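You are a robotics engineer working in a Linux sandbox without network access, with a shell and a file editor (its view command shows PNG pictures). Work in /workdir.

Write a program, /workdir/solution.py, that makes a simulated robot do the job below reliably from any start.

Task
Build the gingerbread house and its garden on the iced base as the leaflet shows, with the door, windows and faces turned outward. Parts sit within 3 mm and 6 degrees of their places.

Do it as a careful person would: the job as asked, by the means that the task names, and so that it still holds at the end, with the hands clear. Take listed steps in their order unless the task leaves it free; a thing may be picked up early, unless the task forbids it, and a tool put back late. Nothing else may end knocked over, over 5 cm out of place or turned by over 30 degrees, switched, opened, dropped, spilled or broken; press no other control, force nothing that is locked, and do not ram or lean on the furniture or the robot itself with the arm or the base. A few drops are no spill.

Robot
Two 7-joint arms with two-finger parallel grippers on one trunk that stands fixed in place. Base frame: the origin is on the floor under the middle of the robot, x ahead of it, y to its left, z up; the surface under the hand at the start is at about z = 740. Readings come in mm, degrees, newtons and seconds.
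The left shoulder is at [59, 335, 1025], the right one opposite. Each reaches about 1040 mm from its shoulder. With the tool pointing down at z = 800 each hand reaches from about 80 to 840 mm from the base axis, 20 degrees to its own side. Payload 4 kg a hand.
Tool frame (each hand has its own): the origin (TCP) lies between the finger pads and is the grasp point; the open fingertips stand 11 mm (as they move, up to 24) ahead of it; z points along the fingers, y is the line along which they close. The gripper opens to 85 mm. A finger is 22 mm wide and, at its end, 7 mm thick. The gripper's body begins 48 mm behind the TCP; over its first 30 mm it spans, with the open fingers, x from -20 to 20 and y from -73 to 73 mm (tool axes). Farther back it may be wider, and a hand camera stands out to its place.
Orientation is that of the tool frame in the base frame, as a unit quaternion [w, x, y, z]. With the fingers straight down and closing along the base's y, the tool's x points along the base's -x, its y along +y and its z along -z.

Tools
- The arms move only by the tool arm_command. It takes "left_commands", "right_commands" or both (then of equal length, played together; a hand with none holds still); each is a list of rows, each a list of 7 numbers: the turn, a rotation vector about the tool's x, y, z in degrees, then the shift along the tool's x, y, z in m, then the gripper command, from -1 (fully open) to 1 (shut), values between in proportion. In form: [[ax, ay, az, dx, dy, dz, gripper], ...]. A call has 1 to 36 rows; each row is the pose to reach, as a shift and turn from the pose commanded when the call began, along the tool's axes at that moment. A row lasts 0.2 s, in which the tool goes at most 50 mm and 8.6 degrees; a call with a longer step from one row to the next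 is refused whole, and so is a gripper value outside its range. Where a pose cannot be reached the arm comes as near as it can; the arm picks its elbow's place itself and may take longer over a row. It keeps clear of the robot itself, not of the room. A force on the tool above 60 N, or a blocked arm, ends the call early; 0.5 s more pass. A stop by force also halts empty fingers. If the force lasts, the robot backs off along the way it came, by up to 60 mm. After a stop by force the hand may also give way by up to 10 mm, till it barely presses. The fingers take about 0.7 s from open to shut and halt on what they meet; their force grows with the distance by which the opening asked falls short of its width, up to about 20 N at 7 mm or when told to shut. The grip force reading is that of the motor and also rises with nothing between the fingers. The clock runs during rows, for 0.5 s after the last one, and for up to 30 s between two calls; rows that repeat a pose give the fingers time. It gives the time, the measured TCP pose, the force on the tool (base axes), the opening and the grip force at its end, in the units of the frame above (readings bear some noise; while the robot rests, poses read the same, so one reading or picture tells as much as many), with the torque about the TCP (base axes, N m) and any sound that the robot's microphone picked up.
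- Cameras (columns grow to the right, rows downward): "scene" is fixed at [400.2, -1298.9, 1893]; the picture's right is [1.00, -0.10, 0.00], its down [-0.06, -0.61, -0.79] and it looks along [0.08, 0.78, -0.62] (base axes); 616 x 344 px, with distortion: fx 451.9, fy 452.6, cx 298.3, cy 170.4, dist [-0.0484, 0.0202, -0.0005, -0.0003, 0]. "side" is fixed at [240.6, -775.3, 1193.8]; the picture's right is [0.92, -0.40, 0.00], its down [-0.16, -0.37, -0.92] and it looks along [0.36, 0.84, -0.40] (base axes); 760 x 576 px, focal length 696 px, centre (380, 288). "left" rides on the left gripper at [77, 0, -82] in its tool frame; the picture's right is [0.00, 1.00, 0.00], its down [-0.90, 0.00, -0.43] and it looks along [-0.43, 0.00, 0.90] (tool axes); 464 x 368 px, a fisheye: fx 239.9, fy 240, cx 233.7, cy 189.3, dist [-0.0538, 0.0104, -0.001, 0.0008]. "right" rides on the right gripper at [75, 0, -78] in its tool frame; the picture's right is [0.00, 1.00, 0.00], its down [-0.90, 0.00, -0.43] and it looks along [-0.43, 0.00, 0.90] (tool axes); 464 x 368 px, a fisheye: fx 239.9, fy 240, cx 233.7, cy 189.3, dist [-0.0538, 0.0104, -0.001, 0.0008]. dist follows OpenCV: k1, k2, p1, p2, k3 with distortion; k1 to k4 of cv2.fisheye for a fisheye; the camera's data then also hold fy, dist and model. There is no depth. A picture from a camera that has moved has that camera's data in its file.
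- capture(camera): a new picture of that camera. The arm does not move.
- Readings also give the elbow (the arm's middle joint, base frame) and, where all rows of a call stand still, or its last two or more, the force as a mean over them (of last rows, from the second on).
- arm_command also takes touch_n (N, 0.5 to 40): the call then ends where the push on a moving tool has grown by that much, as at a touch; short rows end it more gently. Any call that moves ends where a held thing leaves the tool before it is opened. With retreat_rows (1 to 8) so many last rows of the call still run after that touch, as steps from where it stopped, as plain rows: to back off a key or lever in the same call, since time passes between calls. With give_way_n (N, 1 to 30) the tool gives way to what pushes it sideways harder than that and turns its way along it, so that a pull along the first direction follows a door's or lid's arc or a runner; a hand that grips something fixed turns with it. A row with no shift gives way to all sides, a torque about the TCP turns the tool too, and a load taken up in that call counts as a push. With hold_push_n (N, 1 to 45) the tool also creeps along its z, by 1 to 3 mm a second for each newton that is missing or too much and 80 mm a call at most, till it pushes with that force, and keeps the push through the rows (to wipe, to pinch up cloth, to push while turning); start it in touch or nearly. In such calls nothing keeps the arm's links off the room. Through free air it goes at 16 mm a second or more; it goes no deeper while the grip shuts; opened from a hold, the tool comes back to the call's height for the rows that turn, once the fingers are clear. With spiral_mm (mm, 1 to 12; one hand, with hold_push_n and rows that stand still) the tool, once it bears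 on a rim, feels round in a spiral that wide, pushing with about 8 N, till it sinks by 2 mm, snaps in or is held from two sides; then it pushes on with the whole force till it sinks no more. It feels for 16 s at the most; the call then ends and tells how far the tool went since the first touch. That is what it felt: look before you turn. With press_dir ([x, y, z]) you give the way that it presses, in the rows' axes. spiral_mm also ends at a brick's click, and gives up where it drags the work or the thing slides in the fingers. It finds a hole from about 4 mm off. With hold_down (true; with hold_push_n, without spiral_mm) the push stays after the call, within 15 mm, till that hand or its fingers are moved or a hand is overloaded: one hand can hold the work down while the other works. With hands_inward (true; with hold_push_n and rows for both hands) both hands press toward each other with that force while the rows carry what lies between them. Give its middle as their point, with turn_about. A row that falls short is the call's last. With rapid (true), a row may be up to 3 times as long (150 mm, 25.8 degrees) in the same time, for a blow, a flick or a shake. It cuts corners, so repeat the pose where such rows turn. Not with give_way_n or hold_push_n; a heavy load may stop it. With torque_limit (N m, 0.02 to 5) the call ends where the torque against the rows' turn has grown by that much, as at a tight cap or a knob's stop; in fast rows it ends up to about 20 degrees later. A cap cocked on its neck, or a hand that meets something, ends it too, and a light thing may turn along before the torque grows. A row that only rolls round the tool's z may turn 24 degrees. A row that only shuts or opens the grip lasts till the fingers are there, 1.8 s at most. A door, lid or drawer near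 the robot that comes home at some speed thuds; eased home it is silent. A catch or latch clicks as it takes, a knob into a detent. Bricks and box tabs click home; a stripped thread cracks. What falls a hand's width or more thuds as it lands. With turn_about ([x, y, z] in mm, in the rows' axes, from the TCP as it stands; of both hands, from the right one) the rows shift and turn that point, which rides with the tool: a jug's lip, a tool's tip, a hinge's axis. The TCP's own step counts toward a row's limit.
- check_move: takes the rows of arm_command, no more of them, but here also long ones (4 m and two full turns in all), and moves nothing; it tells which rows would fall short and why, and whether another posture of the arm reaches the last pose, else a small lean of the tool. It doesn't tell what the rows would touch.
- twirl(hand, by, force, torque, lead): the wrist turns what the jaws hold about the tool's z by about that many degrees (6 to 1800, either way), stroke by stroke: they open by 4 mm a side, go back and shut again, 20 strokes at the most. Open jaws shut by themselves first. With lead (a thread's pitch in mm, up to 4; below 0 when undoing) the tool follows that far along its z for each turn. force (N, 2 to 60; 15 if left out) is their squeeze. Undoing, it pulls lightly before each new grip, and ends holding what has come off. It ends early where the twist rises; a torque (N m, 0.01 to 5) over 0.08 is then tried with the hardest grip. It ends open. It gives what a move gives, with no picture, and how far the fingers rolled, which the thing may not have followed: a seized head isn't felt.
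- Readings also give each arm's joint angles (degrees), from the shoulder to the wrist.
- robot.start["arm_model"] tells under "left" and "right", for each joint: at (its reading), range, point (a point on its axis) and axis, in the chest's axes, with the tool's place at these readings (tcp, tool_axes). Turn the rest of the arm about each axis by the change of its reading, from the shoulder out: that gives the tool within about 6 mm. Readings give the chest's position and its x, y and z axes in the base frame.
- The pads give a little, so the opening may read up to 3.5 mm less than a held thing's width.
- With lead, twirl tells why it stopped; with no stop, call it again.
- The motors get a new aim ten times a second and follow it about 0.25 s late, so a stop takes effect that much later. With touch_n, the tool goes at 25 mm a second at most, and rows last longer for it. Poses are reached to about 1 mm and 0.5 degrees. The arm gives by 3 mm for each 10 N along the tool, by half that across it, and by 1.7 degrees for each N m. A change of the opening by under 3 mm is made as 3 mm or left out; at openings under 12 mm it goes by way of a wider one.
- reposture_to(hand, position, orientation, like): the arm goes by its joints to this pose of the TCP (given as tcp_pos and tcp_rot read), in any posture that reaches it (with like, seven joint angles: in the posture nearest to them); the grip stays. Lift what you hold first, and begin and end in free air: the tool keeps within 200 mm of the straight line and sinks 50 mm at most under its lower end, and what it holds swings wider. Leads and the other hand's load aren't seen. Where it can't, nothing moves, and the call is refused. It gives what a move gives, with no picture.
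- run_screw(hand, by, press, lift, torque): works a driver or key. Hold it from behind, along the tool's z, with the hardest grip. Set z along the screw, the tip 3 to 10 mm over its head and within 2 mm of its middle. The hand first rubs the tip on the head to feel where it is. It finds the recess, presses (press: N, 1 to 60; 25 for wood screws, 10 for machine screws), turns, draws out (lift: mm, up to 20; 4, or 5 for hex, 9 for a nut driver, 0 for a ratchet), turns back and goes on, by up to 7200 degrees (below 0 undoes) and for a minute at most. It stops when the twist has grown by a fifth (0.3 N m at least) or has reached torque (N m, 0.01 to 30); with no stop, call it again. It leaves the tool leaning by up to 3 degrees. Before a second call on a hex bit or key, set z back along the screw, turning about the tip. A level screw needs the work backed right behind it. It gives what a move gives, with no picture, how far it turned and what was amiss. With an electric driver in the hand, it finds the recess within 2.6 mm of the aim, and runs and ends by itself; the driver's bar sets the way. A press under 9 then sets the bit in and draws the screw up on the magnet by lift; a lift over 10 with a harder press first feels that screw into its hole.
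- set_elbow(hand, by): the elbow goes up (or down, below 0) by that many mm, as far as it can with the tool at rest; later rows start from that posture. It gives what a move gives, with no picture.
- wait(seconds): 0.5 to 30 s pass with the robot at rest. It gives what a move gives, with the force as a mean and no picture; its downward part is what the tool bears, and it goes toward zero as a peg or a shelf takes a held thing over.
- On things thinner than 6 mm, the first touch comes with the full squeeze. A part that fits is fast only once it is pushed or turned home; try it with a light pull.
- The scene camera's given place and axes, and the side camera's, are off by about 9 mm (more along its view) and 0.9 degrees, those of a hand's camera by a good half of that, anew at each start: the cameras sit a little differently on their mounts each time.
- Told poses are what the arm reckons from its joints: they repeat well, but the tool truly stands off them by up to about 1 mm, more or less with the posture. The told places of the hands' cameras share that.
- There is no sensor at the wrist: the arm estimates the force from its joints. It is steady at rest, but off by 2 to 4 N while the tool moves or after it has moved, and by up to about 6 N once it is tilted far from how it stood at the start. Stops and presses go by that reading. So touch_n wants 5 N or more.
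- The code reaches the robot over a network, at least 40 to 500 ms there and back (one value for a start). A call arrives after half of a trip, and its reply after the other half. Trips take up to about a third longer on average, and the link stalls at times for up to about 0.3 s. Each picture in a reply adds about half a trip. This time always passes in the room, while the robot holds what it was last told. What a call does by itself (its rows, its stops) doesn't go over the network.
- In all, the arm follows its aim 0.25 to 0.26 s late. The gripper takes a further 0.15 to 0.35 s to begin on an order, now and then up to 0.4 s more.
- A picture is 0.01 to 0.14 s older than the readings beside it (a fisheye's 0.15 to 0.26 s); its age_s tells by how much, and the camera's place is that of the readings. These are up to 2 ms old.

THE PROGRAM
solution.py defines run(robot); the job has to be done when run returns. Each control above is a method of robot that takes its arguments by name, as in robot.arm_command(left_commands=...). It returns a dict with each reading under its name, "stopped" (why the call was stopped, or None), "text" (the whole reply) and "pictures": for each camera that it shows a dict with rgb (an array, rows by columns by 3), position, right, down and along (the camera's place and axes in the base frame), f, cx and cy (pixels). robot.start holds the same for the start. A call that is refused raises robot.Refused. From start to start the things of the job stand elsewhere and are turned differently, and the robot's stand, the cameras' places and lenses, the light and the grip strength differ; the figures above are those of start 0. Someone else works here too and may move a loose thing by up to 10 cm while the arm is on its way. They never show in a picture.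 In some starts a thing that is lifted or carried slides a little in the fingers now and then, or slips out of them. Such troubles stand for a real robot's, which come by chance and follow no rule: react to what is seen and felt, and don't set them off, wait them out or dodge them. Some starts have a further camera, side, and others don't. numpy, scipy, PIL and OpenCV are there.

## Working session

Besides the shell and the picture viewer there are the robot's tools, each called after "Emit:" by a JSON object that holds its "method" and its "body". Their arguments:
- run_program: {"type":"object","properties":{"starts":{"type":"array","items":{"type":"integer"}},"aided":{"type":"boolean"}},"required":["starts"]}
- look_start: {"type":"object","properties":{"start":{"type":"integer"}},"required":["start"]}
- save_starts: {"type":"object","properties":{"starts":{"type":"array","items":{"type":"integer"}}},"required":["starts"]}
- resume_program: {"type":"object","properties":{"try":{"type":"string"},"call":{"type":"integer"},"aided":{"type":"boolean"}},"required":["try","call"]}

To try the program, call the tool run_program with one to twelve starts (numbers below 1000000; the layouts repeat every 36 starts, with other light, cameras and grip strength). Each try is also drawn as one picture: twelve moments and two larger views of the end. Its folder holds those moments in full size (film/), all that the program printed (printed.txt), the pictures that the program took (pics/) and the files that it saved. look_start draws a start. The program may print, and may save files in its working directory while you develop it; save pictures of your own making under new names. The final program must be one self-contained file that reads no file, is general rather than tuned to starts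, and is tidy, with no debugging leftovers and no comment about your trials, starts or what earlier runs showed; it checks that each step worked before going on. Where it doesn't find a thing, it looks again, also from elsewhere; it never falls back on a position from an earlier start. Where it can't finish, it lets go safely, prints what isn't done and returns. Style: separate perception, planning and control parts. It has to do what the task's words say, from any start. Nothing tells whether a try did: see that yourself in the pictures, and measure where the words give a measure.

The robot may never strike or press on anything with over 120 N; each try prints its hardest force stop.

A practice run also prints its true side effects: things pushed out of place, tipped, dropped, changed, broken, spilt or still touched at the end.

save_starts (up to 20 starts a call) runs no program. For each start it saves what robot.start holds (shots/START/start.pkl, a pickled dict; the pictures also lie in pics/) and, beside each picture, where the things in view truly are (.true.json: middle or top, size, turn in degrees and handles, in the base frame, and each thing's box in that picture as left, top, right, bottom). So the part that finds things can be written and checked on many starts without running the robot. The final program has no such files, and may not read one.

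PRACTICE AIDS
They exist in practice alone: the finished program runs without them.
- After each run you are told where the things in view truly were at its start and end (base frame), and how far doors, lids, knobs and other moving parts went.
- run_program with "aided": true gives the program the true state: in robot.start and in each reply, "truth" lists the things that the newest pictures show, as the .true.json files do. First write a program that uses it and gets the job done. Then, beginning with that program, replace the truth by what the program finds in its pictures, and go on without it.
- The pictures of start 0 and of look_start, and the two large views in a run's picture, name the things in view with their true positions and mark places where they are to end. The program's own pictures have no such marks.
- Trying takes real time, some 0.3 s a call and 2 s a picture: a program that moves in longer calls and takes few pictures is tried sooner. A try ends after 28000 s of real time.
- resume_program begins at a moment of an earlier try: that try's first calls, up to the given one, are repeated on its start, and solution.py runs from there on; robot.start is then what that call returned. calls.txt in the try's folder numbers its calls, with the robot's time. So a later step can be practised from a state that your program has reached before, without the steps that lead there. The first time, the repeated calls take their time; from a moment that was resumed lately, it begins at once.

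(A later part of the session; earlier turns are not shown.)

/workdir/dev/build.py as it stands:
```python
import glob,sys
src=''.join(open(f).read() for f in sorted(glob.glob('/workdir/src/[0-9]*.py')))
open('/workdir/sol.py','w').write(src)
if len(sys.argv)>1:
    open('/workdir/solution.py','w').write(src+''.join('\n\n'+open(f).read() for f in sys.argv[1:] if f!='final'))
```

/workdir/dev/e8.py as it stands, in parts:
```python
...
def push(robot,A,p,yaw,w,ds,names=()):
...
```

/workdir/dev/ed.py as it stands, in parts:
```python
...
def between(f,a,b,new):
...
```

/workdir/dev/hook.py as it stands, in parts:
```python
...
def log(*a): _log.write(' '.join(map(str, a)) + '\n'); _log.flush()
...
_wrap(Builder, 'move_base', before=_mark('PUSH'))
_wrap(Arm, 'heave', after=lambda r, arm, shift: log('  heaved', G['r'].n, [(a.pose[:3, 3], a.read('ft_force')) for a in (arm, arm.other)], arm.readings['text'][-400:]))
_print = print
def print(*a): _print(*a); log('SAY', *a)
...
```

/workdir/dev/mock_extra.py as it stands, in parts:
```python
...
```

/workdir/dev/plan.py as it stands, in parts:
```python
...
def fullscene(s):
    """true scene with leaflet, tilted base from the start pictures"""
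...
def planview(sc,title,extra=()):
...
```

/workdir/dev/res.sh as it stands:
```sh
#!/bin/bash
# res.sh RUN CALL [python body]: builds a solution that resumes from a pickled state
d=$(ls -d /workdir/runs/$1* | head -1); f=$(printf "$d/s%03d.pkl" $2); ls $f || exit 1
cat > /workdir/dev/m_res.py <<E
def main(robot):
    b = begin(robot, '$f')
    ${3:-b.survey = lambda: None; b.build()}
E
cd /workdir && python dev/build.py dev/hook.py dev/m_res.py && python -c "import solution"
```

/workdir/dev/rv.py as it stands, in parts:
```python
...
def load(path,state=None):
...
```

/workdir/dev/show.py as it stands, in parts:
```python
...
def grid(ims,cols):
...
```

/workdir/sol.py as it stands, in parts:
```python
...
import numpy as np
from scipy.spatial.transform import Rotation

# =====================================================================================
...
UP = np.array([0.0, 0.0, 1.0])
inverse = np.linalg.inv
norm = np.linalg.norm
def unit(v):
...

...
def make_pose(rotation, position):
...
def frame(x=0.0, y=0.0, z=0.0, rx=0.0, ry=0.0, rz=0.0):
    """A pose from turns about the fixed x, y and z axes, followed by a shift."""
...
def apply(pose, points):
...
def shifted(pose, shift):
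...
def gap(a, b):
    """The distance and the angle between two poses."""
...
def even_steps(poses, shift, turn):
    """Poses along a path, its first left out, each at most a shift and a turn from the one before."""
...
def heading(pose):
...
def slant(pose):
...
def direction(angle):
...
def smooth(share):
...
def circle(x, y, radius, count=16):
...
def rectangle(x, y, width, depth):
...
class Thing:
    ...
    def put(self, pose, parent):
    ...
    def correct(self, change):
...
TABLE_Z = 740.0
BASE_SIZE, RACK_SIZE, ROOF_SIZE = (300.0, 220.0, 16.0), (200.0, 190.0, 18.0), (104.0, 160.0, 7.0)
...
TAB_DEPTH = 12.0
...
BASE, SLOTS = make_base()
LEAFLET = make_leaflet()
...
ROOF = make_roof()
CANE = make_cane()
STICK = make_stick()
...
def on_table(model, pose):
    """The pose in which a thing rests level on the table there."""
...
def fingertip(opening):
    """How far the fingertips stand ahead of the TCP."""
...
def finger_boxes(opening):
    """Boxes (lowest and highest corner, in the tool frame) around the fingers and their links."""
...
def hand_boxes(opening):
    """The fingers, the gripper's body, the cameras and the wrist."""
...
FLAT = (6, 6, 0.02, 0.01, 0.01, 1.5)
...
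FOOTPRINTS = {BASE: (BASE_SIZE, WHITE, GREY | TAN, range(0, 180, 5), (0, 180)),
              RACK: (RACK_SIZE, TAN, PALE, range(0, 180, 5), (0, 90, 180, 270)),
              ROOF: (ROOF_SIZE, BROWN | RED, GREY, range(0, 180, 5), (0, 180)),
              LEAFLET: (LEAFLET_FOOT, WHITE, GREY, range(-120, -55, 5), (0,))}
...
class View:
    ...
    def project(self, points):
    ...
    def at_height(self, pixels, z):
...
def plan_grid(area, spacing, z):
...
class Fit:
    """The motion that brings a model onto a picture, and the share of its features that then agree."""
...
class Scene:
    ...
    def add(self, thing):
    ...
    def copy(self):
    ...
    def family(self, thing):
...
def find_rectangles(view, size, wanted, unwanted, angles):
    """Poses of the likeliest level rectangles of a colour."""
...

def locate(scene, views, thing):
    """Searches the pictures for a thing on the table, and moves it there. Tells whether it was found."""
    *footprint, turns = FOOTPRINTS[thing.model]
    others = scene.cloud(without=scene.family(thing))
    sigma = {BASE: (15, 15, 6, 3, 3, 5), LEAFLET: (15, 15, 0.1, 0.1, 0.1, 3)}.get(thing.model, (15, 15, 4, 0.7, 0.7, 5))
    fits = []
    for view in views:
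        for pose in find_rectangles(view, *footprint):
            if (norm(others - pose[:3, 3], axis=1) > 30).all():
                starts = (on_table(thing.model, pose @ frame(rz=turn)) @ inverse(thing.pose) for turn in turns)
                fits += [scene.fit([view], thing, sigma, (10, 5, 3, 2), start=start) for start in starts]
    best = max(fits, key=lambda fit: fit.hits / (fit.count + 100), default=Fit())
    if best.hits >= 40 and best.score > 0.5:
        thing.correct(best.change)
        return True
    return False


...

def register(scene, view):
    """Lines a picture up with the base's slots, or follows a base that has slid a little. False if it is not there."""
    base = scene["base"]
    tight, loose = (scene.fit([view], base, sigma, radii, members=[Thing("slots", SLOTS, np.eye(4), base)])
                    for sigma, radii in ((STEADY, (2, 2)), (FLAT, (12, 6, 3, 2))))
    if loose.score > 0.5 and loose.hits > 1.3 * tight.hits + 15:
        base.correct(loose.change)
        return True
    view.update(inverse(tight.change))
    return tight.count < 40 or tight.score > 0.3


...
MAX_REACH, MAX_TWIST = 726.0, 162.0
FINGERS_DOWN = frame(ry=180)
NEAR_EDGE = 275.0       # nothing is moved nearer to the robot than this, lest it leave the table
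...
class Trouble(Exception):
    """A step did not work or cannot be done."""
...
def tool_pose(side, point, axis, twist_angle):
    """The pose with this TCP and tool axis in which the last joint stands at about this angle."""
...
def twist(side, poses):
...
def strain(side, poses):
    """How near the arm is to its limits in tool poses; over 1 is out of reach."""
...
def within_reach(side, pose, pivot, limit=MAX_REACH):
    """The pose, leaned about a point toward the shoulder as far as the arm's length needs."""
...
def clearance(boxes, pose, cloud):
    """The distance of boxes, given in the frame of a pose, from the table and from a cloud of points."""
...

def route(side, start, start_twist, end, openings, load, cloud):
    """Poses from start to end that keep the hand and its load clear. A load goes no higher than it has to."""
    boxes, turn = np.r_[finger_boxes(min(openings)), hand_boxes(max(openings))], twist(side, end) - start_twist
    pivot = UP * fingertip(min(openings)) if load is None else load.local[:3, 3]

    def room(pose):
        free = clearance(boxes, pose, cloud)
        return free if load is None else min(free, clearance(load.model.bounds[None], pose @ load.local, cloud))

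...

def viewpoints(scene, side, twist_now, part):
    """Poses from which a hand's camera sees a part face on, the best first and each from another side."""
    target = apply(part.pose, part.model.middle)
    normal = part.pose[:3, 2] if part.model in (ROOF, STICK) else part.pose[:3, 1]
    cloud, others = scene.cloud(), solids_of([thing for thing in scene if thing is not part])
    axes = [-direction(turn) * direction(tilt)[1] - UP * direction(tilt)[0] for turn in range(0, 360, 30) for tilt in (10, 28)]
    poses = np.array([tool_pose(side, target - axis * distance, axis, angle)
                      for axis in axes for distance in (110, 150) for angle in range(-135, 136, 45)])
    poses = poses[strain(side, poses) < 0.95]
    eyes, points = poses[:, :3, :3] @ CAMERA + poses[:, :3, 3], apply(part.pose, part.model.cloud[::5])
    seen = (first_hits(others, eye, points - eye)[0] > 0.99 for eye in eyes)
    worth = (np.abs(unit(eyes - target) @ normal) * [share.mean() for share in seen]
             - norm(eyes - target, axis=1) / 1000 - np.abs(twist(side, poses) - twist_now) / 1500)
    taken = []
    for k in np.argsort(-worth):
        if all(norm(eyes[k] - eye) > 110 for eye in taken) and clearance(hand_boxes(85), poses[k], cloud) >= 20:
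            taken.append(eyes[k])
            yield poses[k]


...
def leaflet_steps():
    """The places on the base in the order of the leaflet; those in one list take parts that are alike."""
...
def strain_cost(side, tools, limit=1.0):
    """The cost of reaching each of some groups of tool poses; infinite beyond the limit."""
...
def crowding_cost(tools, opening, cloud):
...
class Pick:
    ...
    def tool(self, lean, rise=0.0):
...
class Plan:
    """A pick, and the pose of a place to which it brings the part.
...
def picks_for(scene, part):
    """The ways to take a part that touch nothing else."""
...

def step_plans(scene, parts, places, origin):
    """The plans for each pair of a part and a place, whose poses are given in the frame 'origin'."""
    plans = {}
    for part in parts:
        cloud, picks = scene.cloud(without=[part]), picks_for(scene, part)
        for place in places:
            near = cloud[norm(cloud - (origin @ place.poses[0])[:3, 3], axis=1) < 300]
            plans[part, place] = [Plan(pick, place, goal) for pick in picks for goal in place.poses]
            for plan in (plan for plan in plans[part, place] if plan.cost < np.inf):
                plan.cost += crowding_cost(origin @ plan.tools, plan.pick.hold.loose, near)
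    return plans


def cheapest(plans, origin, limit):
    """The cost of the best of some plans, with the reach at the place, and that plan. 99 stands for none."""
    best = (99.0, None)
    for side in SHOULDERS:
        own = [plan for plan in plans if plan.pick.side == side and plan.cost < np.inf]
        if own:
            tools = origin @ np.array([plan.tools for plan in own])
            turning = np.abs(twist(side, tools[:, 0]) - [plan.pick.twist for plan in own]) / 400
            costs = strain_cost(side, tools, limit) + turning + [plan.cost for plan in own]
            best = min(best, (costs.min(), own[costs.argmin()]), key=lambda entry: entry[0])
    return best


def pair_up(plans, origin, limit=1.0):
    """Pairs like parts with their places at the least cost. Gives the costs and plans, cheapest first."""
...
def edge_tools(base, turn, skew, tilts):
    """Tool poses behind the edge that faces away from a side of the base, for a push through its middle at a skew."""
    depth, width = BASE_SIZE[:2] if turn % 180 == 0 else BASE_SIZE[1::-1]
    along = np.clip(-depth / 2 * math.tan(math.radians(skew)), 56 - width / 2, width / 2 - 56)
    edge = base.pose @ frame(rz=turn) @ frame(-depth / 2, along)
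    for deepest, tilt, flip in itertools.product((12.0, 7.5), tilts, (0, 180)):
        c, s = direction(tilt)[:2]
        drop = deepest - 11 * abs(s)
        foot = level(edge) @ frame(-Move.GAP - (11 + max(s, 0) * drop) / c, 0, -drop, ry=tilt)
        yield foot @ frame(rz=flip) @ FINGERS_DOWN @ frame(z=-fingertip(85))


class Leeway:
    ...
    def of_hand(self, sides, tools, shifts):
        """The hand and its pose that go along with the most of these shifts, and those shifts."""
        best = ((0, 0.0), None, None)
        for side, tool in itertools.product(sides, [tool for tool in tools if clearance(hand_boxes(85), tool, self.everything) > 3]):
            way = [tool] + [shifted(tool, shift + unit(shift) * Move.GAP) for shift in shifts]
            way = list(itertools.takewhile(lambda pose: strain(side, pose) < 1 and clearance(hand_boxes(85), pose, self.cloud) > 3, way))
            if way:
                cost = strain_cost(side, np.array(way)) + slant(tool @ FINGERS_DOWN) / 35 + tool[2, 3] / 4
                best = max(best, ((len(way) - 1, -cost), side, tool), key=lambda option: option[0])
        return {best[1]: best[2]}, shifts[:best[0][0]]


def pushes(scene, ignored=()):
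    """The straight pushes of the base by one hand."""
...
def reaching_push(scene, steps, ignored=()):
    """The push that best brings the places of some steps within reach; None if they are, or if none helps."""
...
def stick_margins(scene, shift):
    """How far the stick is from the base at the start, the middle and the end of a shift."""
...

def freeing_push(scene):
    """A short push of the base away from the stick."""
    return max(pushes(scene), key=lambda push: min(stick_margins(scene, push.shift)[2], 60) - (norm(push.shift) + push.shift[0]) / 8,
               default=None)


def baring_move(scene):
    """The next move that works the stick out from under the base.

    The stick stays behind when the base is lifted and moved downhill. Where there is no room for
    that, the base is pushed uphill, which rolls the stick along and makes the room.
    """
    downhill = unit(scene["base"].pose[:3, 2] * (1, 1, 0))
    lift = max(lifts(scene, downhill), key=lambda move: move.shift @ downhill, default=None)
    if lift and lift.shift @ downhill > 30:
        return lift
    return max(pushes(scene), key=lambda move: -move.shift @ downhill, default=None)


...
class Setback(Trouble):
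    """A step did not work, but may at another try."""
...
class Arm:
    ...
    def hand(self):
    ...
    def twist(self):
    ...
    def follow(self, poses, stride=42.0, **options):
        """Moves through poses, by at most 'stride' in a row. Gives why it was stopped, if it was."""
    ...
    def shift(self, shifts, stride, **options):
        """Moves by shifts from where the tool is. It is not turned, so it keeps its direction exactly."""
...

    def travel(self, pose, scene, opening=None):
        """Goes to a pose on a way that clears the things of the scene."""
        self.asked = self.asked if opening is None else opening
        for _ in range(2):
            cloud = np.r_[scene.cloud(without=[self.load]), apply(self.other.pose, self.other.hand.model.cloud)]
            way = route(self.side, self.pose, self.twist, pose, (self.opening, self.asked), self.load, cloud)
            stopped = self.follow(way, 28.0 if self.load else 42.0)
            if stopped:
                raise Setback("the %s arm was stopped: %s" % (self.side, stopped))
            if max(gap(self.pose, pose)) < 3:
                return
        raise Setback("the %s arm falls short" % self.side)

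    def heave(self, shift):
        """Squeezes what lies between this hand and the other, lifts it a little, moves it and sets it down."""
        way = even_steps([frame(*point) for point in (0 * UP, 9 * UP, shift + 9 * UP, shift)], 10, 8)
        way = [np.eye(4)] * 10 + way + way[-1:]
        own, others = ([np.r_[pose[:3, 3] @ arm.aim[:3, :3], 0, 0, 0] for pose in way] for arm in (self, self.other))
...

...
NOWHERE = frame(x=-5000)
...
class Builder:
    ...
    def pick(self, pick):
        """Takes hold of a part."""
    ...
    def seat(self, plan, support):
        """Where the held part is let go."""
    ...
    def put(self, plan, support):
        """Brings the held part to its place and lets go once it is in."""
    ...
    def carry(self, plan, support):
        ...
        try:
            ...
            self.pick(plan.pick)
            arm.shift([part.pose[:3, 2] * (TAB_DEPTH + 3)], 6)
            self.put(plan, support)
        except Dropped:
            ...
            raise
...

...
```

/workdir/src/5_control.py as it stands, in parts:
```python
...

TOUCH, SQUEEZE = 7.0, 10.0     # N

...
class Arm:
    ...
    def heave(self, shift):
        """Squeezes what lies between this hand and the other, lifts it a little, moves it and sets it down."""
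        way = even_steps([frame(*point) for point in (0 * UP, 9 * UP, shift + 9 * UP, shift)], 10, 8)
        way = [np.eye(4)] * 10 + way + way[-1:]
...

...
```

```bash
cd /workdir && cat > dev/pp.sh <<'E'
for r in /workdir/runs/$1*; do echo "== $r"; grep -E "^PUSH|heaved|  stick |cal False|SAY|^PICK|^PUT|!!|Traceback|Error" $r/log.txt | awk '!(/cal False/ && (++n%2==1) && !/True/)' | sed -E 's/cal False \[[^]]*\]/cal/; s/array//g; s/ +/ /g' | cut -c1-${W:-230} | head -${2:-40}; done
E
chmod +x dev/pp.sh; dev/pp.sh 052 26; grep -m1 heaved runs/052_start92/log.txt | cut -c1-700;  grep -A6 -m1 heaved runs/052_start92/log.txt | tail -6 | cut -c1-400
```

```text
== /workdir/runs/052_start72
 cal [511.79 35.46 762.46] 177.46 3.73 
PUSH call 26 ({'left': ([517., 163., 768., 0., -0., 87.]), 'right': ([506., -92., 754., -0., -0., -93.])}, ([-24., -42., 0.]))
 heaved 34 [(([492.62, 113.21, 765.59]), [1.2, 13.7, -1.5]), (([ 482.76, -123.61, 754.02]), [-1.0, -9.7, 2.8])] -0.1, 0.43]
 cal [488.35 5.31 760.78] 177.78 2.86 
PUSH call 62 ({'left': ([318., -42., 756., 0., -0., 178.])}, ([98., 45., 0.]))
 cal [587.6 50.39 761.03] 178.01 3.26 
PUSH call 99 ({'left': ([592., 178., 766., 0., -0., 88.]), 'right': ([583., -77., 758., -0., -0., -92.])}, ([-78., -56., 0.]))
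 heaved 107 [(([514.37, 112.69, 766. ]), [0.0, 13.5, 2.3]), (([ 507.8 , -123.87, 759.35]), [-1.5, -11.0, 3.4])] , -0.09, 0.3]
 cal [510.36 6.02 759.85] 177.84 2.51 
PUSH call 135 ({'left': ([340., -42., 756., 0., -0., 178.])}, ([109., 50., 0.]))
 cal [618.2 50.71 760.83] 177.85 2.74 
PUSH call 172 ({'left': ([623., 178., 764., 0., -0., 88.]), 'right': ([613., -77., 754., -0., -0., -92.])}, ([-132., -59., 0.]))
 heaved 180 [(([491.37, 111.35, 760.05]), [-0.7, 11.4, -5.0]), (([ 483.83, -124.77, 755.49]), [-0.5, -10.5, 5.3])] -0.09, -0.1, 0.61]
 stick (([555.88, 140.81, 745. ]), -14.7, 0.0)
PICK peppermint stick right call 208 cost 7.1 lean 0 hold [-62.07 -0. 22.75 -18.82 -0. 179.01] cpu 142
 stick (([554.82, 140.72, 745. ]), 165.6, 0.0)
PUT free spot call 215
== /workdir/runs/052_start92
 cal [469.77 26.88 762.24] -176.01 2.58 
PUSH call 26 ({'left': ([461., 155., 760., 0., -0., 94.]), 'right': ([ 479., -101., 761., -0., -0., -86.])}, ([ -37., -114., 0.]))
 heaved 33 [(([424.47, 32.3 , 760.97]), [1.5, 13.8, 5.9]), (([ 440.74, -204.62, 761.54]), [2.0, -10.6, 4.7])] , 0.12]
 cal [431.57 -83.58 761.51] -175.62 2.24 
PUSH call 62 ({'left': ([264., -96., 754., 0., -0., 4.])}, ([191., 15., 0.]))
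 cal [624.43 -74.48 762.49] -175.46 3.27 
PUSH call 98 ({'right': ([ 617., -201., 769., -26., -28., -83.])}, ([ 2., 24., 0.]))
 cal [621.71 -51.89 764.68] -173.01 3.22 
PUSH call 133 ({'left': ([606., 75., 763., 0., -0., 97.]), 'right': ([ 637., -179., 763., -0., -0., -83.])}, ([-180., 0., 0.]))
 heaved 141 [(([427.93, 66.1 , 762.09]), [0.2, 11.8, 2.9]), (([ 455.88, -169.49, 763.56]), [2.8, -11.2, 2.0])] 1, 0.35, 0.29]
 cal [439.43 -44.1 760.31] -172.88 2.02 
PUSH call 169 ({'left': ([ 273., -65., 753., -0., -0., -173.])}, ([179., 22., 0.]))
 cal [620.83 -31.71 763.24] -172.83 3.2 
PUSH call 204 ({'left': ([605., 95., 761., 0., -0., 97.]), 'right': ([ 637., -159., 762., -0., -0., -83.])}, ([-176., -37., 0.]))
 heaved 212 [(([431.12, 49.45, 762.18]), [-0.1, 13.4, 6.7]), (([ 459.73, -186.28, 762.3 ]), [1.4, -11.0, 2.3])] -0.06, 0.27]
 cal [443.66 -61.4 760.82] -172.56 2.18 
PUSH call 240 ({'left': ([ 283., -131., 753., -0., -0., -173.])}, ([173., 82., 0.]))
 cal [628.18 -44.65 762.38] -176.8 3.12 
PUSH call 275 ({'left': ([621., 83., 761., 0., -0., 93.]), 'right': ([ 635., -172., 761., -0., -0., -87.])}, ([-192., 0., 0.]))
 heaved 283 [(([430.44, 74.18, 760.88]), [1.4, 11.4, 3.1]), (([ 443.38, -162.96, 761.44]), [2.6, -10.8, 3.0])] 0.23, 0.18]
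 cal [436.43 -37.62 760.56] -176.78 2.21 
PUSH call 312 ({'left': ([ 269., -47., 758., -0., -0., -177.])}, ([192., 11., 0.]))
 cal [627.66 -35.99 763.05] -176.86 3.04 
PUSH call 347 ({'left': ([621., 92., 761., 0., -0., 93.]), 'right': ([ 635., -164., 762., -0., -0., -87.])}, ([-192., 0., 0.]))
 heaved 355 [(([430.87, 83.5 , 761.31]), [2.5, 11.2, 5.1]), (([ 443.14, -154.36, 762.4 ]), [3.5, -9.8, 3.8])] [-0.36, 0.29, 0.13]
 cal [436.21 -30.28 759.55] -176.85 2.15 
  heaved 33 [(array([424.47,  32.3 , 760.97]), [1.5, 13.8, 5.9]), (array([ 440.74, -204.62,  761.54]), [2.0, -10.6, 4.7])] , 0.12]
right_gripper_width: 85.7
right_finger_force: 0.5
right_joint angles: [15.1, 39.0, -4.8, 115.0, 7.3, 26.3, 68.8]
right_elbow: [316.0, -266.1, 1352.0]
left joints allow a turn about the tool's z of: [180.0, -280.0]
right joints allow a turn about the tool's z of: [310.0, -160.0]
```

```bash
cd /workdir && sed -i 's/^TOUCH, SQUEEZE = 7.0, 10.0 /TOUCH, SQUEEZE = 7.0, 25.0 /; s/(0 \* UP, 9 \* UP, shift + 9 \* UP, shift)\], 10, 8)/(0 * UP, 12 * UP, shift + 12 * UP, shift)], 10, 8)/' src/5_control.py && sed -i "s/, arm.readings\['text'\]\[-400:\]))/))/" dev/hook.py && dev/res.sh 052_start92 133 "b.open_steps = lambda: []; s = b.survey; b.survey = lambda: setattr(b, 'survey', s); b.build()"
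```

```text
/workdir/runs/052_start92/s133.pkl
```

Emit:
{"method": "resume_program", "body": {"try": "runs/052_start92", "call": 133, "aided": true}}

```text
start 92: the program ran to its end; ended at 478 s after 56 calls; force stops 0; side effects: none; picture: runs/053_start92/film.png
truly, at the start (base frame, mm): iced gingerbread base middle [469.0, 29.0, 755.0], turned -176.0 degrees; gingerbread wall middle [625.0, 292.0, 783.0], turned -90.0 degrees; gingerbread wall middle [673.0, 292.0, 783.0], turned -90.0 degrees; gingerbread door gable middle [721.0, 292.0, 813.0], turned -90.0 degrees; gingerbread window gable middle [769.0, 292.0, 813.0], turned -90.0 degrees; gingerbread fence middle [632.0, -253.0, 770.0], turned -90.0 degrees; gingerbread fence middle [632.0, -357.0, 770.0], turned -90.0 degrees; gingerbread man middle [697.0, -235.0, 787.0], turned -90.0 degrees; snowman cookie middle [697.0, -310.0, 781.0], turned -90.0 degrees; forked tree cookie middle [762.0, -253.0, 790.0], turned -90.0 degrees; pointed tree cookie middle [762.0, -357.0, 794.0], turned -90.0 degrees; gingerbread roof middle [411.0, 217.0, 753.0], turned 90.0 degrees; candy cane middle [677.0, -390.0, 784.0], turned -90.0 degrees; gingerbread roof middle [478.0, -288.0, 753.0], turned -68.0 degrees; candy cane middle [717.0, -389.0, 784.0], turned -90.0 degrees; peppermint stick middle [541.0, -44.0, 745.0], turned -178.0 degrees
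truly, at the end (base frame, mm): iced gingerbread base middle [445.0, -27.0, 748.0], turned -174.0 degrees; gingerbread wall middle [625.0, 292.0, 783.0], turned -90.0 degrees; gingerbread wall middle [673.0, 292.0, 783.0], turned -90.0 degrees; gingerbread door gable middle [721.0, 292.0, 813.0], turned -90.0 degrees; gingerbread window gable middle [769.0, 292.0, 813.0], turned -90.0 degrees; gingerbread fence middle [632.0, -253.0, 770.0], turned -90.0 degrees; gingerbread fence middle [632.0, -357.0, 770.0], turned -90.0 degrees; gingerbread man middle [697.0, -235.0, 787.0], turned -90.0 degrees; snowman cookie middle [697.0, -310.0, 781.0], turned -90.0 degrees; forked tree cookie middle [762.0, -253.0, 790.0], turned -90.0 degrees; pointed tree cookie middle [762.0, -357.0, 794.0], turned -90.0 degrees; gingerbread roof middle [411.0, 217.0, 753.0], turned 90.0 degrees; candy cane middle [677.0, -390.0, 784.0], turned -90.0 degrees; gingerbread roof middle [478.0, -288.0, 753.0], turned -68.0 degrees; candy cane middle [717.0, -389.0, 784.0], turned -90.0 degrees; peppermint stick middle [713.0, 1.0, 745.0], turned -179.0 degrees
```

```bash
cd /workdir && dev/pp.sh 053 26
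```

```text
== /workdir/runs/053_start92
PUSH call 133 ({'left': ([606., 75., 763., 0., -0., 97.]), 'right': ([ 637., -179., 763., -0., -0., -83.])}, ([-180., 0., 0.]))
 heaved 141 [(([427.63, 64.31, 759. ]), [0.1, 26.8, 1.5]), (([ 454.09, -167.68, 759.75]), [3.5, -25.1, -2.8])]
 stick (([635.64, -31.98, 745. ]), 93.4, 0.0)
PICK peppermint stick right call 171 cost 4.6 lean 0 hold [12.07 0. 22.75 0. 12. 0. ] cpu 31
 stick (([636.91, -33.68, 745. ]), -88.1, 0.0)
PUT free spot call 179
```

```bash
cd /workdir && cat > dev/ed25.py <<'E'
from dev.ed import *
sub(1, "from scipy.spatial.transform import Rotation\n", "from scipy.optimize import linprog\nfrom scipy.spatial.transform import Rotation\n")
# ---- a roof may lie on the base
between(3, "def locate(scene", "def register(", '''def resting_poses(scene, model, pose):
    """How a thing may lie there: level on the table, and a roof also on the base or across its edge."""
    flat, planes = on_table(model, pose), {(0.0, 0.0, 0.0)}
    if model is ROOF:
        underside = plan_grid(ROOF.bounds.T[:2] + (0, 1), 4.0, 1.0).reshape(-1, 3)
        over = (np.abs(apply(inverse(scene["base"].pose) @ flat, underside)[:, :2]) < np.array(BASE_SIZE[:2]) / 2).all(1)
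        for x, y in circle(0, 0, 8, 4) * int(over.any()):
            planes.add(tuple(linprog((x, y, 1), -underside, -BASE_SIZE[2] * over, bounds=(None, None)).x.round(3)))
    return [flat @ frame(z=z, rx=math.degrees(b), ry=-math.degrees(a)) for a, b, z in planes]


def best_fit(fits):
    return max(fits, key=lambda fit: fit.hits / (fit.count + 100), default=Fit())


def locate(scene, views, thing):
    """Searches the pictures for a thing on the table, and moves it there. Tells whether it was found."""
    *footprint, turns = FOOTPRINTS[thing.model]
    others = scene.cloud(without=scene.family(thing) + [scene["base"]] * (thing.model is ROOF))
    sigma = {BASE: (15, 15, 6, 3, 3, 5), LEAFLET: (15, 15, 0.1, 0.1, 0.1, 3)}.get(thing.model, (15, 15, 4, 0.7, 0.7, 5))
    fits = []
    for view in views:
        for pose, turn in itertools.product(find_rectangles(view, *footprint), turns):
            if (norm(others - pose[:3, 3], axis=1) > 30).all():
                for start in resting_poses(scene, thing.model, pose @ frame(rz=turn)):
                    in_line = shifted(start, view.at_height(view.project(pose[:3, 3]), max(start[2, 3], pose[2, 3])) - pose[:3, 3])
                    in_line[2] = start[2]
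                    fits.append(scene.fit([view], thing, sigma, (10, 5, 3, 2), start=in_line @ inverse(thing.pose)))
    best = best_fit(fits)
    if best.hits >= 40 and best.score > 0.5:
        thing.correct(best.change)
        return True
    return False


def confirm(scene, views, thing):
    """Refits a thing that lies on the table. Tells whether it is about where it was thought to be."""
    members = [member for member in scene.family(thing) if member.model not in (CANE, STICK)]
    fit = best_fit(scene.fit(views, thing, FLAT, (10, 5, 3, 2), None, start @ inverse(thing.pose), members)
                   for start in resting_poses(scene, thing.model, thing.pose))
    if fit.score > 0.5:
        thing.correct(fit.change)
    return fit.score > 0.5


''')
# ---- low routes
between(4, "def route(", "def viewpoints(", '''def route(side, start, start_twist, end, openings, load, cloud, aside=np.zeros(3)):
    """Poses from start to end that keep the hand and its load clear. A load goes no higher than it has to.

    The way leads over a point 'aside' from its end, where all turning is done.
    """
    boxes, turn = np.r_[finger_boxes(min(openings)), hand_boxes(max(openings))], twist(side, end) - start_twist
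    pivot = UP * fingertip(min(openings)) if load is None else load.local[:3, 3]

    def room(pose):
        free = clearance(boxes, pose, cloud)
        return free if load is None else min(free, clearance(load.model.bounds[None], pose @ load.local, cloud))

    ends = [(pose[:3, 3], room(pose)) for pose in (start, end)]
    first_leg = norm((shifted(end, aside) - start)[:2, 3]) + 1.5 * abs(turn) + 100 * norm((end - start)[:3, 2]) + 1
    length = first_leg + norm(aside)

    @functools.cache
    def station(done, z):
        """The pose after a length of the way and at a height, and whether it is too near to something."""
        share = min(done / first_leg, 1.0)
        axis, point = (start + (end - start) * share)[:3, 2:].T
        point = point + aside * np.interp(done, (0, first_leg, length + 1e-6), (0, 1, 0))
        pose = tool_pose(side, np.r_[point[:2], z], unit(axis), start_twist + turn * share)
        pose = within_reach(side, pose, apply(pose, pivot), MAX_REACH + 3)
        return pose, room(pose) < min([18.0] + [0.7 * free - 0.5 + 0.2 * norm(pose[:3, 3] - at) for at, free in ends])

    way = np.linspace(0, length, 2 + int(length / 12))
    heights = np.interp(way, (0, length), (start[2, 3], end[2, 3]))
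    if load:
        heights[1:-1] = heights.min() + 20
    for _ in range(45):
        heights = np.max(heights - np.abs(way - way[:, None]) * (2 if aside.any() else 1), axis=1)
        poses, tight = zip(*map(station, way, heights))
        if not any(tight):
            return [*poses, end]
        heights += 8 * np.array(tight)
    raise Trouble("no clear way for the %s hand" % side)


def low_route(side, start, start_twist, end, openings, load, cloud):
    """The route that holds a load high, where a fall would break it, for the shortest time."""
    def risk(way):
        tools = np.array(even_steps(way, 10.0, 2.8))
        loads = (tools @ load.local)[:, :3, 3]
        if strain(side, tools).max() > 1.04 or loads[:, 0].min() < min(loads[0, 0] - 1, NEAR_EDGE + 60):
            return np.inf
        return sum(0.1 + smooth((z - TABLE_Z - 40) / 90) for z in loads[:, 2])

    ways = [route(side, start, start_twist, end, openings, load, cloud)]
    for distance, angle in itertools.product((110, 160), range(0, 360, 45)):
        with contextlib.suppress(Trouble):
            ways.append(route(side, start, start_twist, end, openings, load, cloud, direction(angle) * distance))
    return min(ways, key=risk)


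''')
sub(4, "itertools.product((12.0, 7.5), tilts", "itertools.product((12.0, 7.5, 4.5), tilts")
sub(4, """        drop = deepest - 11 * abs(s)
""", """        drop = deepest - 11 * abs(s)
""")
sub(4, "self.everything) > 3]", "self.everything) > 1]")
between(4, "def freeing_push(", "def baring_move(", '''def freeing_push(scene):
    """A short push of the base away from the stick, or else one that shoves the stick a little, to make room for that."""
    options = [(stick_margins(scene, push.shift)[2], push) for push in pushes(scene)]
    wanted = 60 if any(free > 28 for free, _ in options) else -30
    return min(options, key=lambda option: abs(option[0] - wanted) + (norm(option[1].shift) + option[1].shift[0]) / 8,
               default=(0, None))[1]


''')
between(5, "    def travel(self", "    def heave(", '''    def surroundings(self, scene):
        """What a route has to know: the openings, the load and the points to keep clear of."""
        cloud = np.r_[scene.cloud(without=[self.load]), apply(self.other.pose, self.other.hand.model.cloud)]
        return (self.opening, self.asked), self.load, cloud

    def go(self, way):
        if stopped := self.follow(way, 28.0 if self.load else 42.0):
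            raise Setback("the %s arm was stopped: %s" % (self.side, stopped))

    def travel(self, pose, scene, opening=None):
        """Goes to a pose on a way that clears the things of the scene."""
        self.asked = self.asked if opening is None else opening
        for _ in range(2):
            self.go(route(self.side, self.pose, self.twist, pose, *self.surroundings(scene)))
            if max(gap(self.pose, pose)) < 3:
                return
        raise Setback("the %s arm falls short" % self.side)

    def carry_off(self, pose, scene):
        """Lifts the load off what it rests on, and takes it to a pose of the hand."""
        rise = self.load.pose[:3, 2] * (TAB_DEPTH + 3)
        planner = low_route if self.load.model in (ROOF, STICK) else route
        way = planner(self.side, shifted(self.pose, rise), self.twist, pose, *self.surroundings(scene))
        self.shift([rise], 6)
        self.go(way)

''')
sub(6, """            arm.shift([part.pose[:3, 2] * (TAB_DEPTH + 3)], 6)
""", """            arm.carry_off(self.seat(plan, support) @ plan.hover @ inverse(part.local), self.scene)
""")
E
python -m dev.ed25 && python dev/build.py && cat >> dev/mock_extra.py <<'E'
_lr = M.low_route
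def _low(side, start, tw, end, op, load, cloud):
    t = time.process_time(); w = _lr(side, start, tw, end, op, load, cloud); t = time.process_time() - t
    def prof(w):
        z = (np.array(M.even_steps(w, 28, 7.8)) @ load.local)[:, 2, 3] - 740
        return ' '.join('%d' % v for v in z)
    if os.environ.get('V'): print('  ', load.name, '%.1fs' % t, '\n      old', prof(M.route(side, start, tw, end, op, load, cloud)), '\n      new', prof(w))
    return w
M.low_route = _low
E
V=1 python -m dev.mock 1 2 14 22 28 2>&1 | cut -c1-200
```

```text
Still running in the background as job /tmp/bash_jobs.1000/7af384a946ea (pid 12980).
```

```bash
cd /workdir && cat /tmp/bash_jobs.1000/7af384a946ea/stdout; wc -l /tmp/mock/*/log.txt | tail -40 | sort -n | head -3; ls -lt /tmp/mock | head -5; tail -3 /tmp/mock/1/log.txt | cut -c1-200; top -bn1 | head -12
```

```text
    286 /tmp/mock/7/log.txt
    289 /tmp/mock/1/log.txt
    290 /tmp/mock/18/log.txt
total 124
drwxr-xr-x 2 agent agent 4096 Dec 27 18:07 18
drwxr-xr-x 2 agent agent 4096 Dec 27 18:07 33
drwxr-xr-x 2 agent agent 4096 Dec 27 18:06 32
drwxr-xr-x 2 agent agent 4096 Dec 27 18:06 15
  move 204 right [ 500. -210. 1160.] err [ 0. -0.  0. -0.  0.  0.] F [0.0, 0.0, 0.0] w 85.0 3.0 j [-47  35 -87  89  35  89 145] tw -145 t 465.2000000000006 
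  move 205 left [ 500.  210. 1160.] err [-0. -0.  0.  0. -0. -0.] F [0.0, 0.0, 0.0] w 85.0 3.0 j [  8  32 -28  71  15  81 145] tw 145 t 470.1000000000006 
END sim 470.1000000000006 pics 0 cpu 79
top - 20:11:27 up 10:29,  0 users,  load average: 1.13, 1.00, 0.68
Tasks: 84 total, 2 running, 82 sleep, 0 d-sleep, 0 stopped, 0 zombie
%Cpu(s): 46.7 us,  2.2 sy,  0.0 ni, 46.7 id,  0.0 wa,  0.0 hi,  2.2 si,  2.2 st 
MiB Mem :   3984.7 total,   3565.5 free,    431.1 used,    217.8 buff/cache     
MiB Swap:      0.0 total,      0.0 free,      0.0 used.   3553.6 avail Mem 

  PID USER      PR  NI    VIRT    RES    SHR S  %CPU  %MEM     TIME+ COMMAND
12986 agent     20   0  525024 126332  51432 R  97.3   3.1   8:14.93 python3.13
    1 root      10 -10   69860  15132  10036 S   0.0   0.4   2:53.50 process_a+
    2 root      20   0       0      0      0 S   0.0   0.0   0:00.01 kthreadd
    3 root      20   0       0      0      0 S   0.0   0.0   0:00.00 pool_work+
    4 root       0 -20       0      0      0 I   0.0   0.0   0:00.00 kworker/R+
```

```bash
cat /tmp/bash_jobs.1000/7af384a946ea/stdout
```

```text
   first roof 11.0s 
      old 34 34 40 45 51 59 60 68 69 69 69 87 102 107 111 117 119 122 
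      new 34 34 40 45 51 59 60 68 69 69 69 87 102 107 111 117 119 122
   second roof 15.2s 
      old 62 84 106 128 150 156 156 153 150 151 145 133 122 
      new 35 35 35 36 45 64 85 79 71 73 74 74 74 75 75 93 107 122
   peppermint stick 11.6s 
      old 40 58 66 49 47 47 47 47 55 76 96 115 119 116 125 145 155 165 166 
      new 39 39 45 47 47 47 47 47 47 47 48 72 97 118 135 152 167 167 166 166
 1 filled 15 calls 205 pics 60 cpu 77 []
   peppermint stick 3.2s 
      old 55 55 55 55 55 55 55 55 56 55 55 55 55 55 55 55 35 
      new 55 55 55 55 55 55 55 55 55 55 55 55 55 55 55 55 35
   first roof 12.7s 
      old 34 34 54 77 100 123 145 148 141 142 136 127 122 
      new 34 35 35 50 76 102 125 150 152 146 145 137 131 122
   second roof 16.3s 
      old 35 48 70 91 113 134 156 172 172 173 174 166 159 150 139 122 
      new 35 35 41 48 59 60 62 85 93 102 103 112 93 73 73 81 88 109 115 122
   peppermint stick 15.0s 
      old 40 40 40 40 40 40 41 61 82 104 125 146 167 168 167 167 169 169 166 
      new 40 40 40 40 40 40 40 40 40 40 40 40 42 48 43 40 40 40 61 86 107 127 148 151 164 166
 2 filled 15 calls 214 pics 62 cpu 92 ['park']
LIMIT peppermint stick ['g', 'pick', 'use', 'park', 'travel', 'go', 'g', 'follow', 'send'] [ 481. -379. 1016.] 520 -186 73
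LIMIT peppermint stick ['g', 'pick', 'use', 'park', 'travel', 'go', 'g', 'follow', 'send'] [ 467. -413. 1026.] 518 -180 74
LIMIT peppermint stick ['g', 'pick', 'use', 'park', 'travel', 'go', 'g', 'follow', 'send'] [ 452. -448. 1037.] 520 -173 76
   peppermint stick 1.2s 
      old 40 40 40 40 40 35 
      new 40 40 40 40 40 35
   second roof 9.2s 
      old 35 35 43 54 69 78 97 111 112 122 
      new 35 35 35 42 44 45 52 46 52 56 66 66 68 90 108 122
   first roof 11.1s 
      old 35 35 35 43 44 53 54 74 91 105 117 122 
      new 35 35 35 43 44 53 54 74 91 105 117 122
   peppermint stick 15.3s 
      old 40 52 74 95 117 138 159 168 168 169 171 168 166 
      new 40 40 40 40 40 40 43 67 72 64 58 76 96 111 134 149 158 166 166
14 filled 15 calls 222 pics 62 cpu 83 ['park', 'LIMIT@peppermint stick']
   peppermint stick 3.0s 
      old 39 39 46 46 46 38 39 35 
      new 39 39 46 46 46 38 39 35
   first roof 13.0s 
      old 35 35 35 35 35 35 35 43 43 44 52 66 88 111 134 142 142 143 139 138 133 122 
      new 35 35 35 35 35 35 35 43 43 44 52 66 88 111 134 142 142 143 139 138 133 122
   second roof 18.8s 
      old 41 65 89 112 136 159 171 171 166 165 157 150 151 133 122 
      new 41 65 89 112 136 159 171 171 166 165 157 150 151 133 122
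   peppermint stick 13.2s 
      old 40 40 49 68 88 107 126 145 157 165 166 
      new 40 40 40 44 59 81 99 118 142 152 165 166
22 filled 15 calls 212 pics 62 cpu 103 ['park']
   peppermint stick 3.1s 
      old 40 40 40 40 40 40 40 40 40 40 40 40 40 40 40 45 48 40 40 40 35 
      new 40 40 40 40 40 40 40 40 40 40 40 40 40 40 40 45 48 40 40 40 35
   first roof 21.9s 
      old 87 110 133 155 155 156 157 150 143 136 122 
      new 34 35 43 52 59 87 112 130 145 144 137 137 131 122
   second roof 16.1s 
      old 34 34 34 37 42 58 79 100 121 141 142 148 148 141 142 132 122 
      new 34 34 34 42 43 51 51 64 68 68 85 77 69 70 70 86 108 114 122
   peppermint stick 18.3s 
      old 40 40 45 66 88 109 125 138 156 165 168 170 166 
      new 40 40 45 66 88 109 125 138 156 165 168 170 166
28 filled 15 calls 218 pics 63 cpu 137 ['park', "push ['right'] [-89.  36.] tilt 12 n0"]
```

```bash
cd /workdir && cat > dev/t61.py <<'E'
"""roof routes: python -m dev.t61 LAYOUTS"""
from dev.plan import *
import sys,time,sol
def staged(s):
    b=Builder.__new__(Builder); sc=fullscene(s); base=sc['base']; base.local=on_table(BASE,base.pose)
    st=sc['stick']; del sc.things['stick']; st.name='peppermint stick'; st.local=NOWHERE; sc.add(st)
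    steps=leaflet_steps()
    p=f'/workdir/shots/{s}/push.pkl'
    if not os.path.exists(p):
        m=reaching_push(sc,steps); pickle.dump(np.zeros(3) if m is None else m.shift,open(p,'wb'))
    base.local=shifted(base.pose,pickle.load(open(p,'rb')))
    for places in steps[:3]:
        parts=[t for t in sc if t.model is places[0].model and t.parent is not base]
        for part,place in zip(parts,places): part.put(base.pose@place.poses[0],base)
    return sc,steps
class H: pass
ims=[]
for s in map(int,sys.argv[1:]):
    sc,steps=staged(s); base=sc['base']; parts=[t for t in sc if t.model is ROOF]; places=list(steps[3]); ex=[]; im0=None
    for k in range(2):
        t=time.process_time()
        plans=step_plans(sc,parts,places,base.pose); c,plan=pair_up(plans,base.pose)[0]
        pk=plan.pick; part=pk.part; start=shifted(pk.tool(0),UP*15); end=base.pose@plan.tools[1]
        load=H(); load.model=ROOF; load.local=inverse(pk.hold.tool)
        t1=time.process_time(); w=low_route(pk.side,start,pk.twist,end,(19.5,17.8),load,sc.cloud(without=[part]))
        L=np.array(even_steps(w,28,7.8))@load.local
        print(s,pk.side,'c%.1f'%c,'tilt %d'%slant(pk.hold.tool@FINGERS_DOWN),'turn %d'%(twist(pk.side,end)-pk.twist),'%.0f+%.0fs'%(t1-t,time.process_time()-t1),' '.join('%d'%(z-740) for z in L[:,2,3]),flush=True)
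        ex+=[(apply(l,np.c_[rectangle(0,0,104,160),np.zeros(4)]),(0,int(min(255,max(0,(130-(l[2,3]-740))*3))),255*k)) for l in L[::3]]
        ex+=[(np.r_[L[:,:3,3],L[::-1,:3,3]],(255,0,0))]
        if im0 is None: im0=sc.copy()
        part.put(base.pose@plan.goal,base); parts.remove(part); places.remove(plan.place)
    ims.append(planview(im0,str(s),ex))
sv('a',grid(ims,3))
E
(timeout 550 python -m dev.t61 2 22 28 5 10 > /tmp/a.txt; cat /tmp/a.txt)
```

```text
2 left c0.7 tilt 14 turn -73 1+12s 34 35 35 50 76 102 125 150 152 146 145 137 131 122
2 left c0.8 tilt 14 turn -35 0+16s 35 35 41 48 59 60 62 85 93 102 103 112 93 73 73 81 88 109 115 122
22 left c0.6 tilt 0 turn 45 1+11s 35 35 35 35 35 35 35 43 43 44 52 66 88 111 134 142 142 143 139 138 133 122
22 right c1.3 tilt 26 turn 120 0+14s 41 65 89 112 136 159 171 171 166 165 157 150 151 133 122
28 left c0.4 tilt 0 turn -106 1+10s 35 35 43 52 60 63 72 74 74 88 106 114 122
28 left c1.6 tilt 39 turn 10 0+13s 34 34 47 59 59 67 69 81 105 130 140 136 141 133 140 135 131 122
5 right c0.3 tilt 0 turn -41 1+9s 35 35 35 35 35 43 54 76 99 122 141 137 134 134 135 135 137 130 123 122
5 left c1.7 tilt 27 turn 119 0+14s 34 40 50 58 67 67 62 60 61 61 62 62 55 57 71 71 77 101 114 122
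10 right c0.6 tilt 14 turn 42 1+9s 34 34 34 35 35 43 44 44 53 54 62 64 72 88 110 115 122
10 left c1.4 tilt 27 turn 125 0+17s 34 34 35 35 43 57 67 68 68 72 77 69 69 70 70 62 65 71 71 88 109 114 122
```

View /workdir/v/a.png

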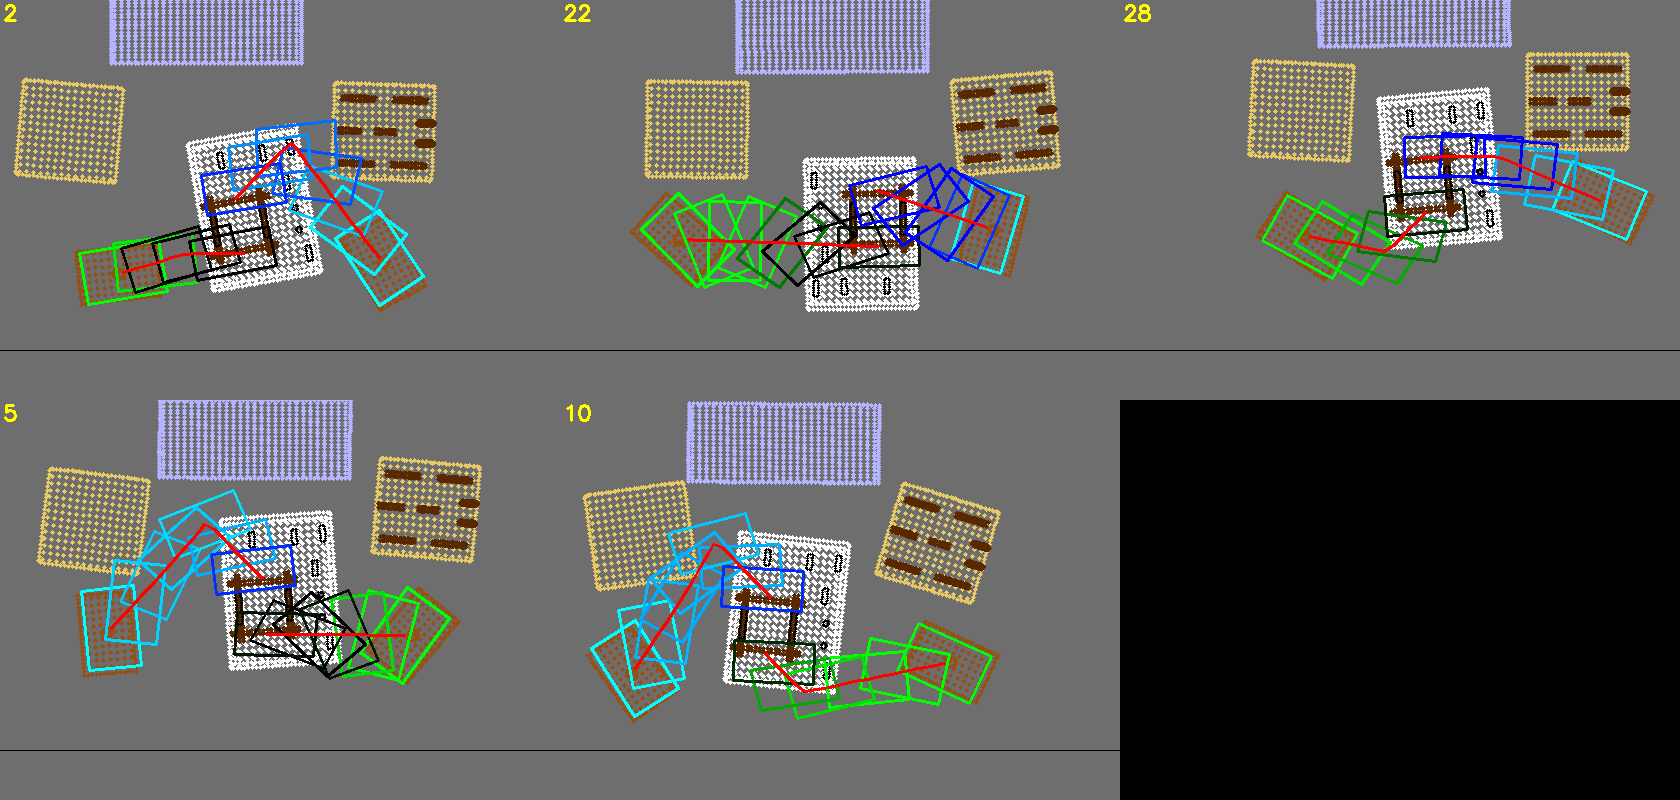

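```bash
cd /workdir && cat > dev/ed26.py <<'E'
from dev.ed import *
sub(4, "min(loads[0, 0] - 1, NEAR_EDGE + 60)", "min(loads[0, 0] - 1, NEAR_EDGE + 20)")
sub(4, """    for distance, angle in itertools.product((110, 160), range(0, 360, 45)):
        with contextlib.suppress(Trouble):
            ways.append(route(side, start, start_twist, end, openings, load, cloud, direction(angle) * distance))
""", """    for aside in (direction(angle) * distance for angle in range(0, 360, 30) for distance in (85, 125, 170)):
        low = make_pose((end @ load.local)[:3, :3], np.r_[(end @ load.local)[:2, 3], TABLE_Z + 75] + aside)
        if aside @ (end - start)[:3, 3] < 0.8 * norm(aside) * gap(start, end)[0] and clearance(load.model.bounds[None], low, cloud) > 15:
            with contextlib.suppress(Trouble):
                ways.append(route(side, start, start_twist, end, openings, load, cloud, aside))
""")
between(4, "def step_plans(", "def cheapest(", '''def add_approach_costs(plans, origin, cloud):
    """Adds what keeps a roof from being brought low to the front of its eave: tall things on the way, and the arm's reach."""
    goal = origin @ plans[0].goal
    out = direction(heading(goal)) * 100 - UP * 35
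    way = np.linspace(plans[0].pick.part.pose[:3, 3], goal[:3, 3] + out * 1.3, 12)
    heights = [(cloud[norm((cloud - point)[:, :2], axis=1) < 75, 2] - TABLE_Z).max(initial=0) for point in way]
    for plan in plans:
        plan.cost += np.mean(heights) / 15 + min(strain_cost(plan.pick.side, shifted(origin @ plan.tools[1], out)[None]), 2)


def step_plans(scene, parts, places, origin):
    """The plans for each pair of a part and a place, whose poses are given in the frame 'origin'."""
    plans = {}
    for part in parts:
        cloud, picks = scene.cloud(without=[part]), picks_for(scene, part)
        for place in places:
            near = cloud[norm(cloud - (origin @ place.poses[0])[:3, 3], axis=1) < 300]
            plans[part, place] = [Plan(pick, place, goal) for pick in picks for goal in place.poses]
            for plan in (plan for plan in plans[part, place] if plan.cost < np.inf):
                plan.cost += crowding_cost(origin @ plan.tools, plan.pick.hold.loose, near)
            if picks and part.model is ROOF:
                add_approach_costs(plans[part, place], origin, cloud)
    return plans


''')
E
python -m dev.ed26 && python dev/build.py && (timeout 550 python -m dev.t61 2 22 28 > /tmp/a.txt & timeout 550 python -m dev.t61 5 10 14 1 3 6 > /tmp/b.txt; wait; cat /tmp/a.txt /tmp/b.txt)
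```

```text
2 left c2.5 tilt 27 turn -57 1+5s 34 34 34 36 60 86 79 60 44 53 54 54 68 84 104 114 122
2 left c5.4 tilt 39 turn -65 0+6s 34 34 38 59 79 97 91 100 107 99 92 85 64 61 61 54 54 55 55 55 72 72 88 107 122
22 right c3.4 tilt 27 turn -1 1+4s 34 34 43 52 59 67 68 69 69 70 70 69 64 59 68 94 118 136 136 136 136 126 122
22 right c4.0 tilt 39 turn -142 0+6s 34 34 42 50 50 58 58 67 69 77 64 70 63 70 63 59 55 55 55 58 73 94 114 122
28 left c1.4 tilt 14 turn -78 1+4s 34 35 37 43 52 53 62 63 64 65 80 104 114 122
28 left c6.3 tilt 39 turn 10 0+5s 34 42 58 59 74 91 96 92 92 84 105 116 103 85 71 70 68 70 76 97 114 122
5 left c2.0 tilt 27 turn -100 1+3s 34 34 43 51 51 60 60 61 69 70 66 64 79 103 114 122
5 left c5.3 tilt 39 turn 104 0+6s 34 34 40 42 50 51 58 59 60 71 96 121 133 133 133 134 130 122
10 right c1.7 tilt 27 turn 46 1+3s 34 34 34 34 41 42 43 51 52 52 53 54 63 63 64 79 103 114 122
10 left c6.0 tilt 40 turn 116 0+6s 34 34 34 42 42 59 67 67 67 68 68 68 68 68 68 68 68 61 66 69 77 101 114 122
14 right c0.6 tilt 0 turn 3 1+2s 35 35 38 44 44 53 53 48 49 56 66 68 90 108 122
14 left c1.6 tilt 27 turn 55 0+3s 34 35 43 44 52 52 53 57 71 76 94 107 122
1 right c1.8 tilt 40 turn 2 1+5s 34 34 42 50 58 66 67 68 76 77 77 77 77 77 69 69 61 57 56 75 94 114 122
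1 left c4.7 tilt 40 turn -74 0+4s 35 35 35 36 45 57 67 72 73 75 75 75 75 82 106 114 122
3 left c2.2 tilt 27 turn -126 1+4s 35 35 35 36 43 43 43 49 52 52 58 60 61 61 61 61 54 62 68 77 101 113 122
3 right c5.2 tilt 39 turn -81 0+4s 34 34 34 34 43 59 67 68 76 77 72 69 85 75 54 54 54 54 54 61 76 100 113 122
6 left c1.4 tilt 0 turn 36 1+3s 35 35 35 44 45 69 71 80 82 75 97 114 122
6 right c1.6 tilt 0 turn -96 0+4s 35 43 63 75 61 60 68 59 62 68 83 104 117 122
```

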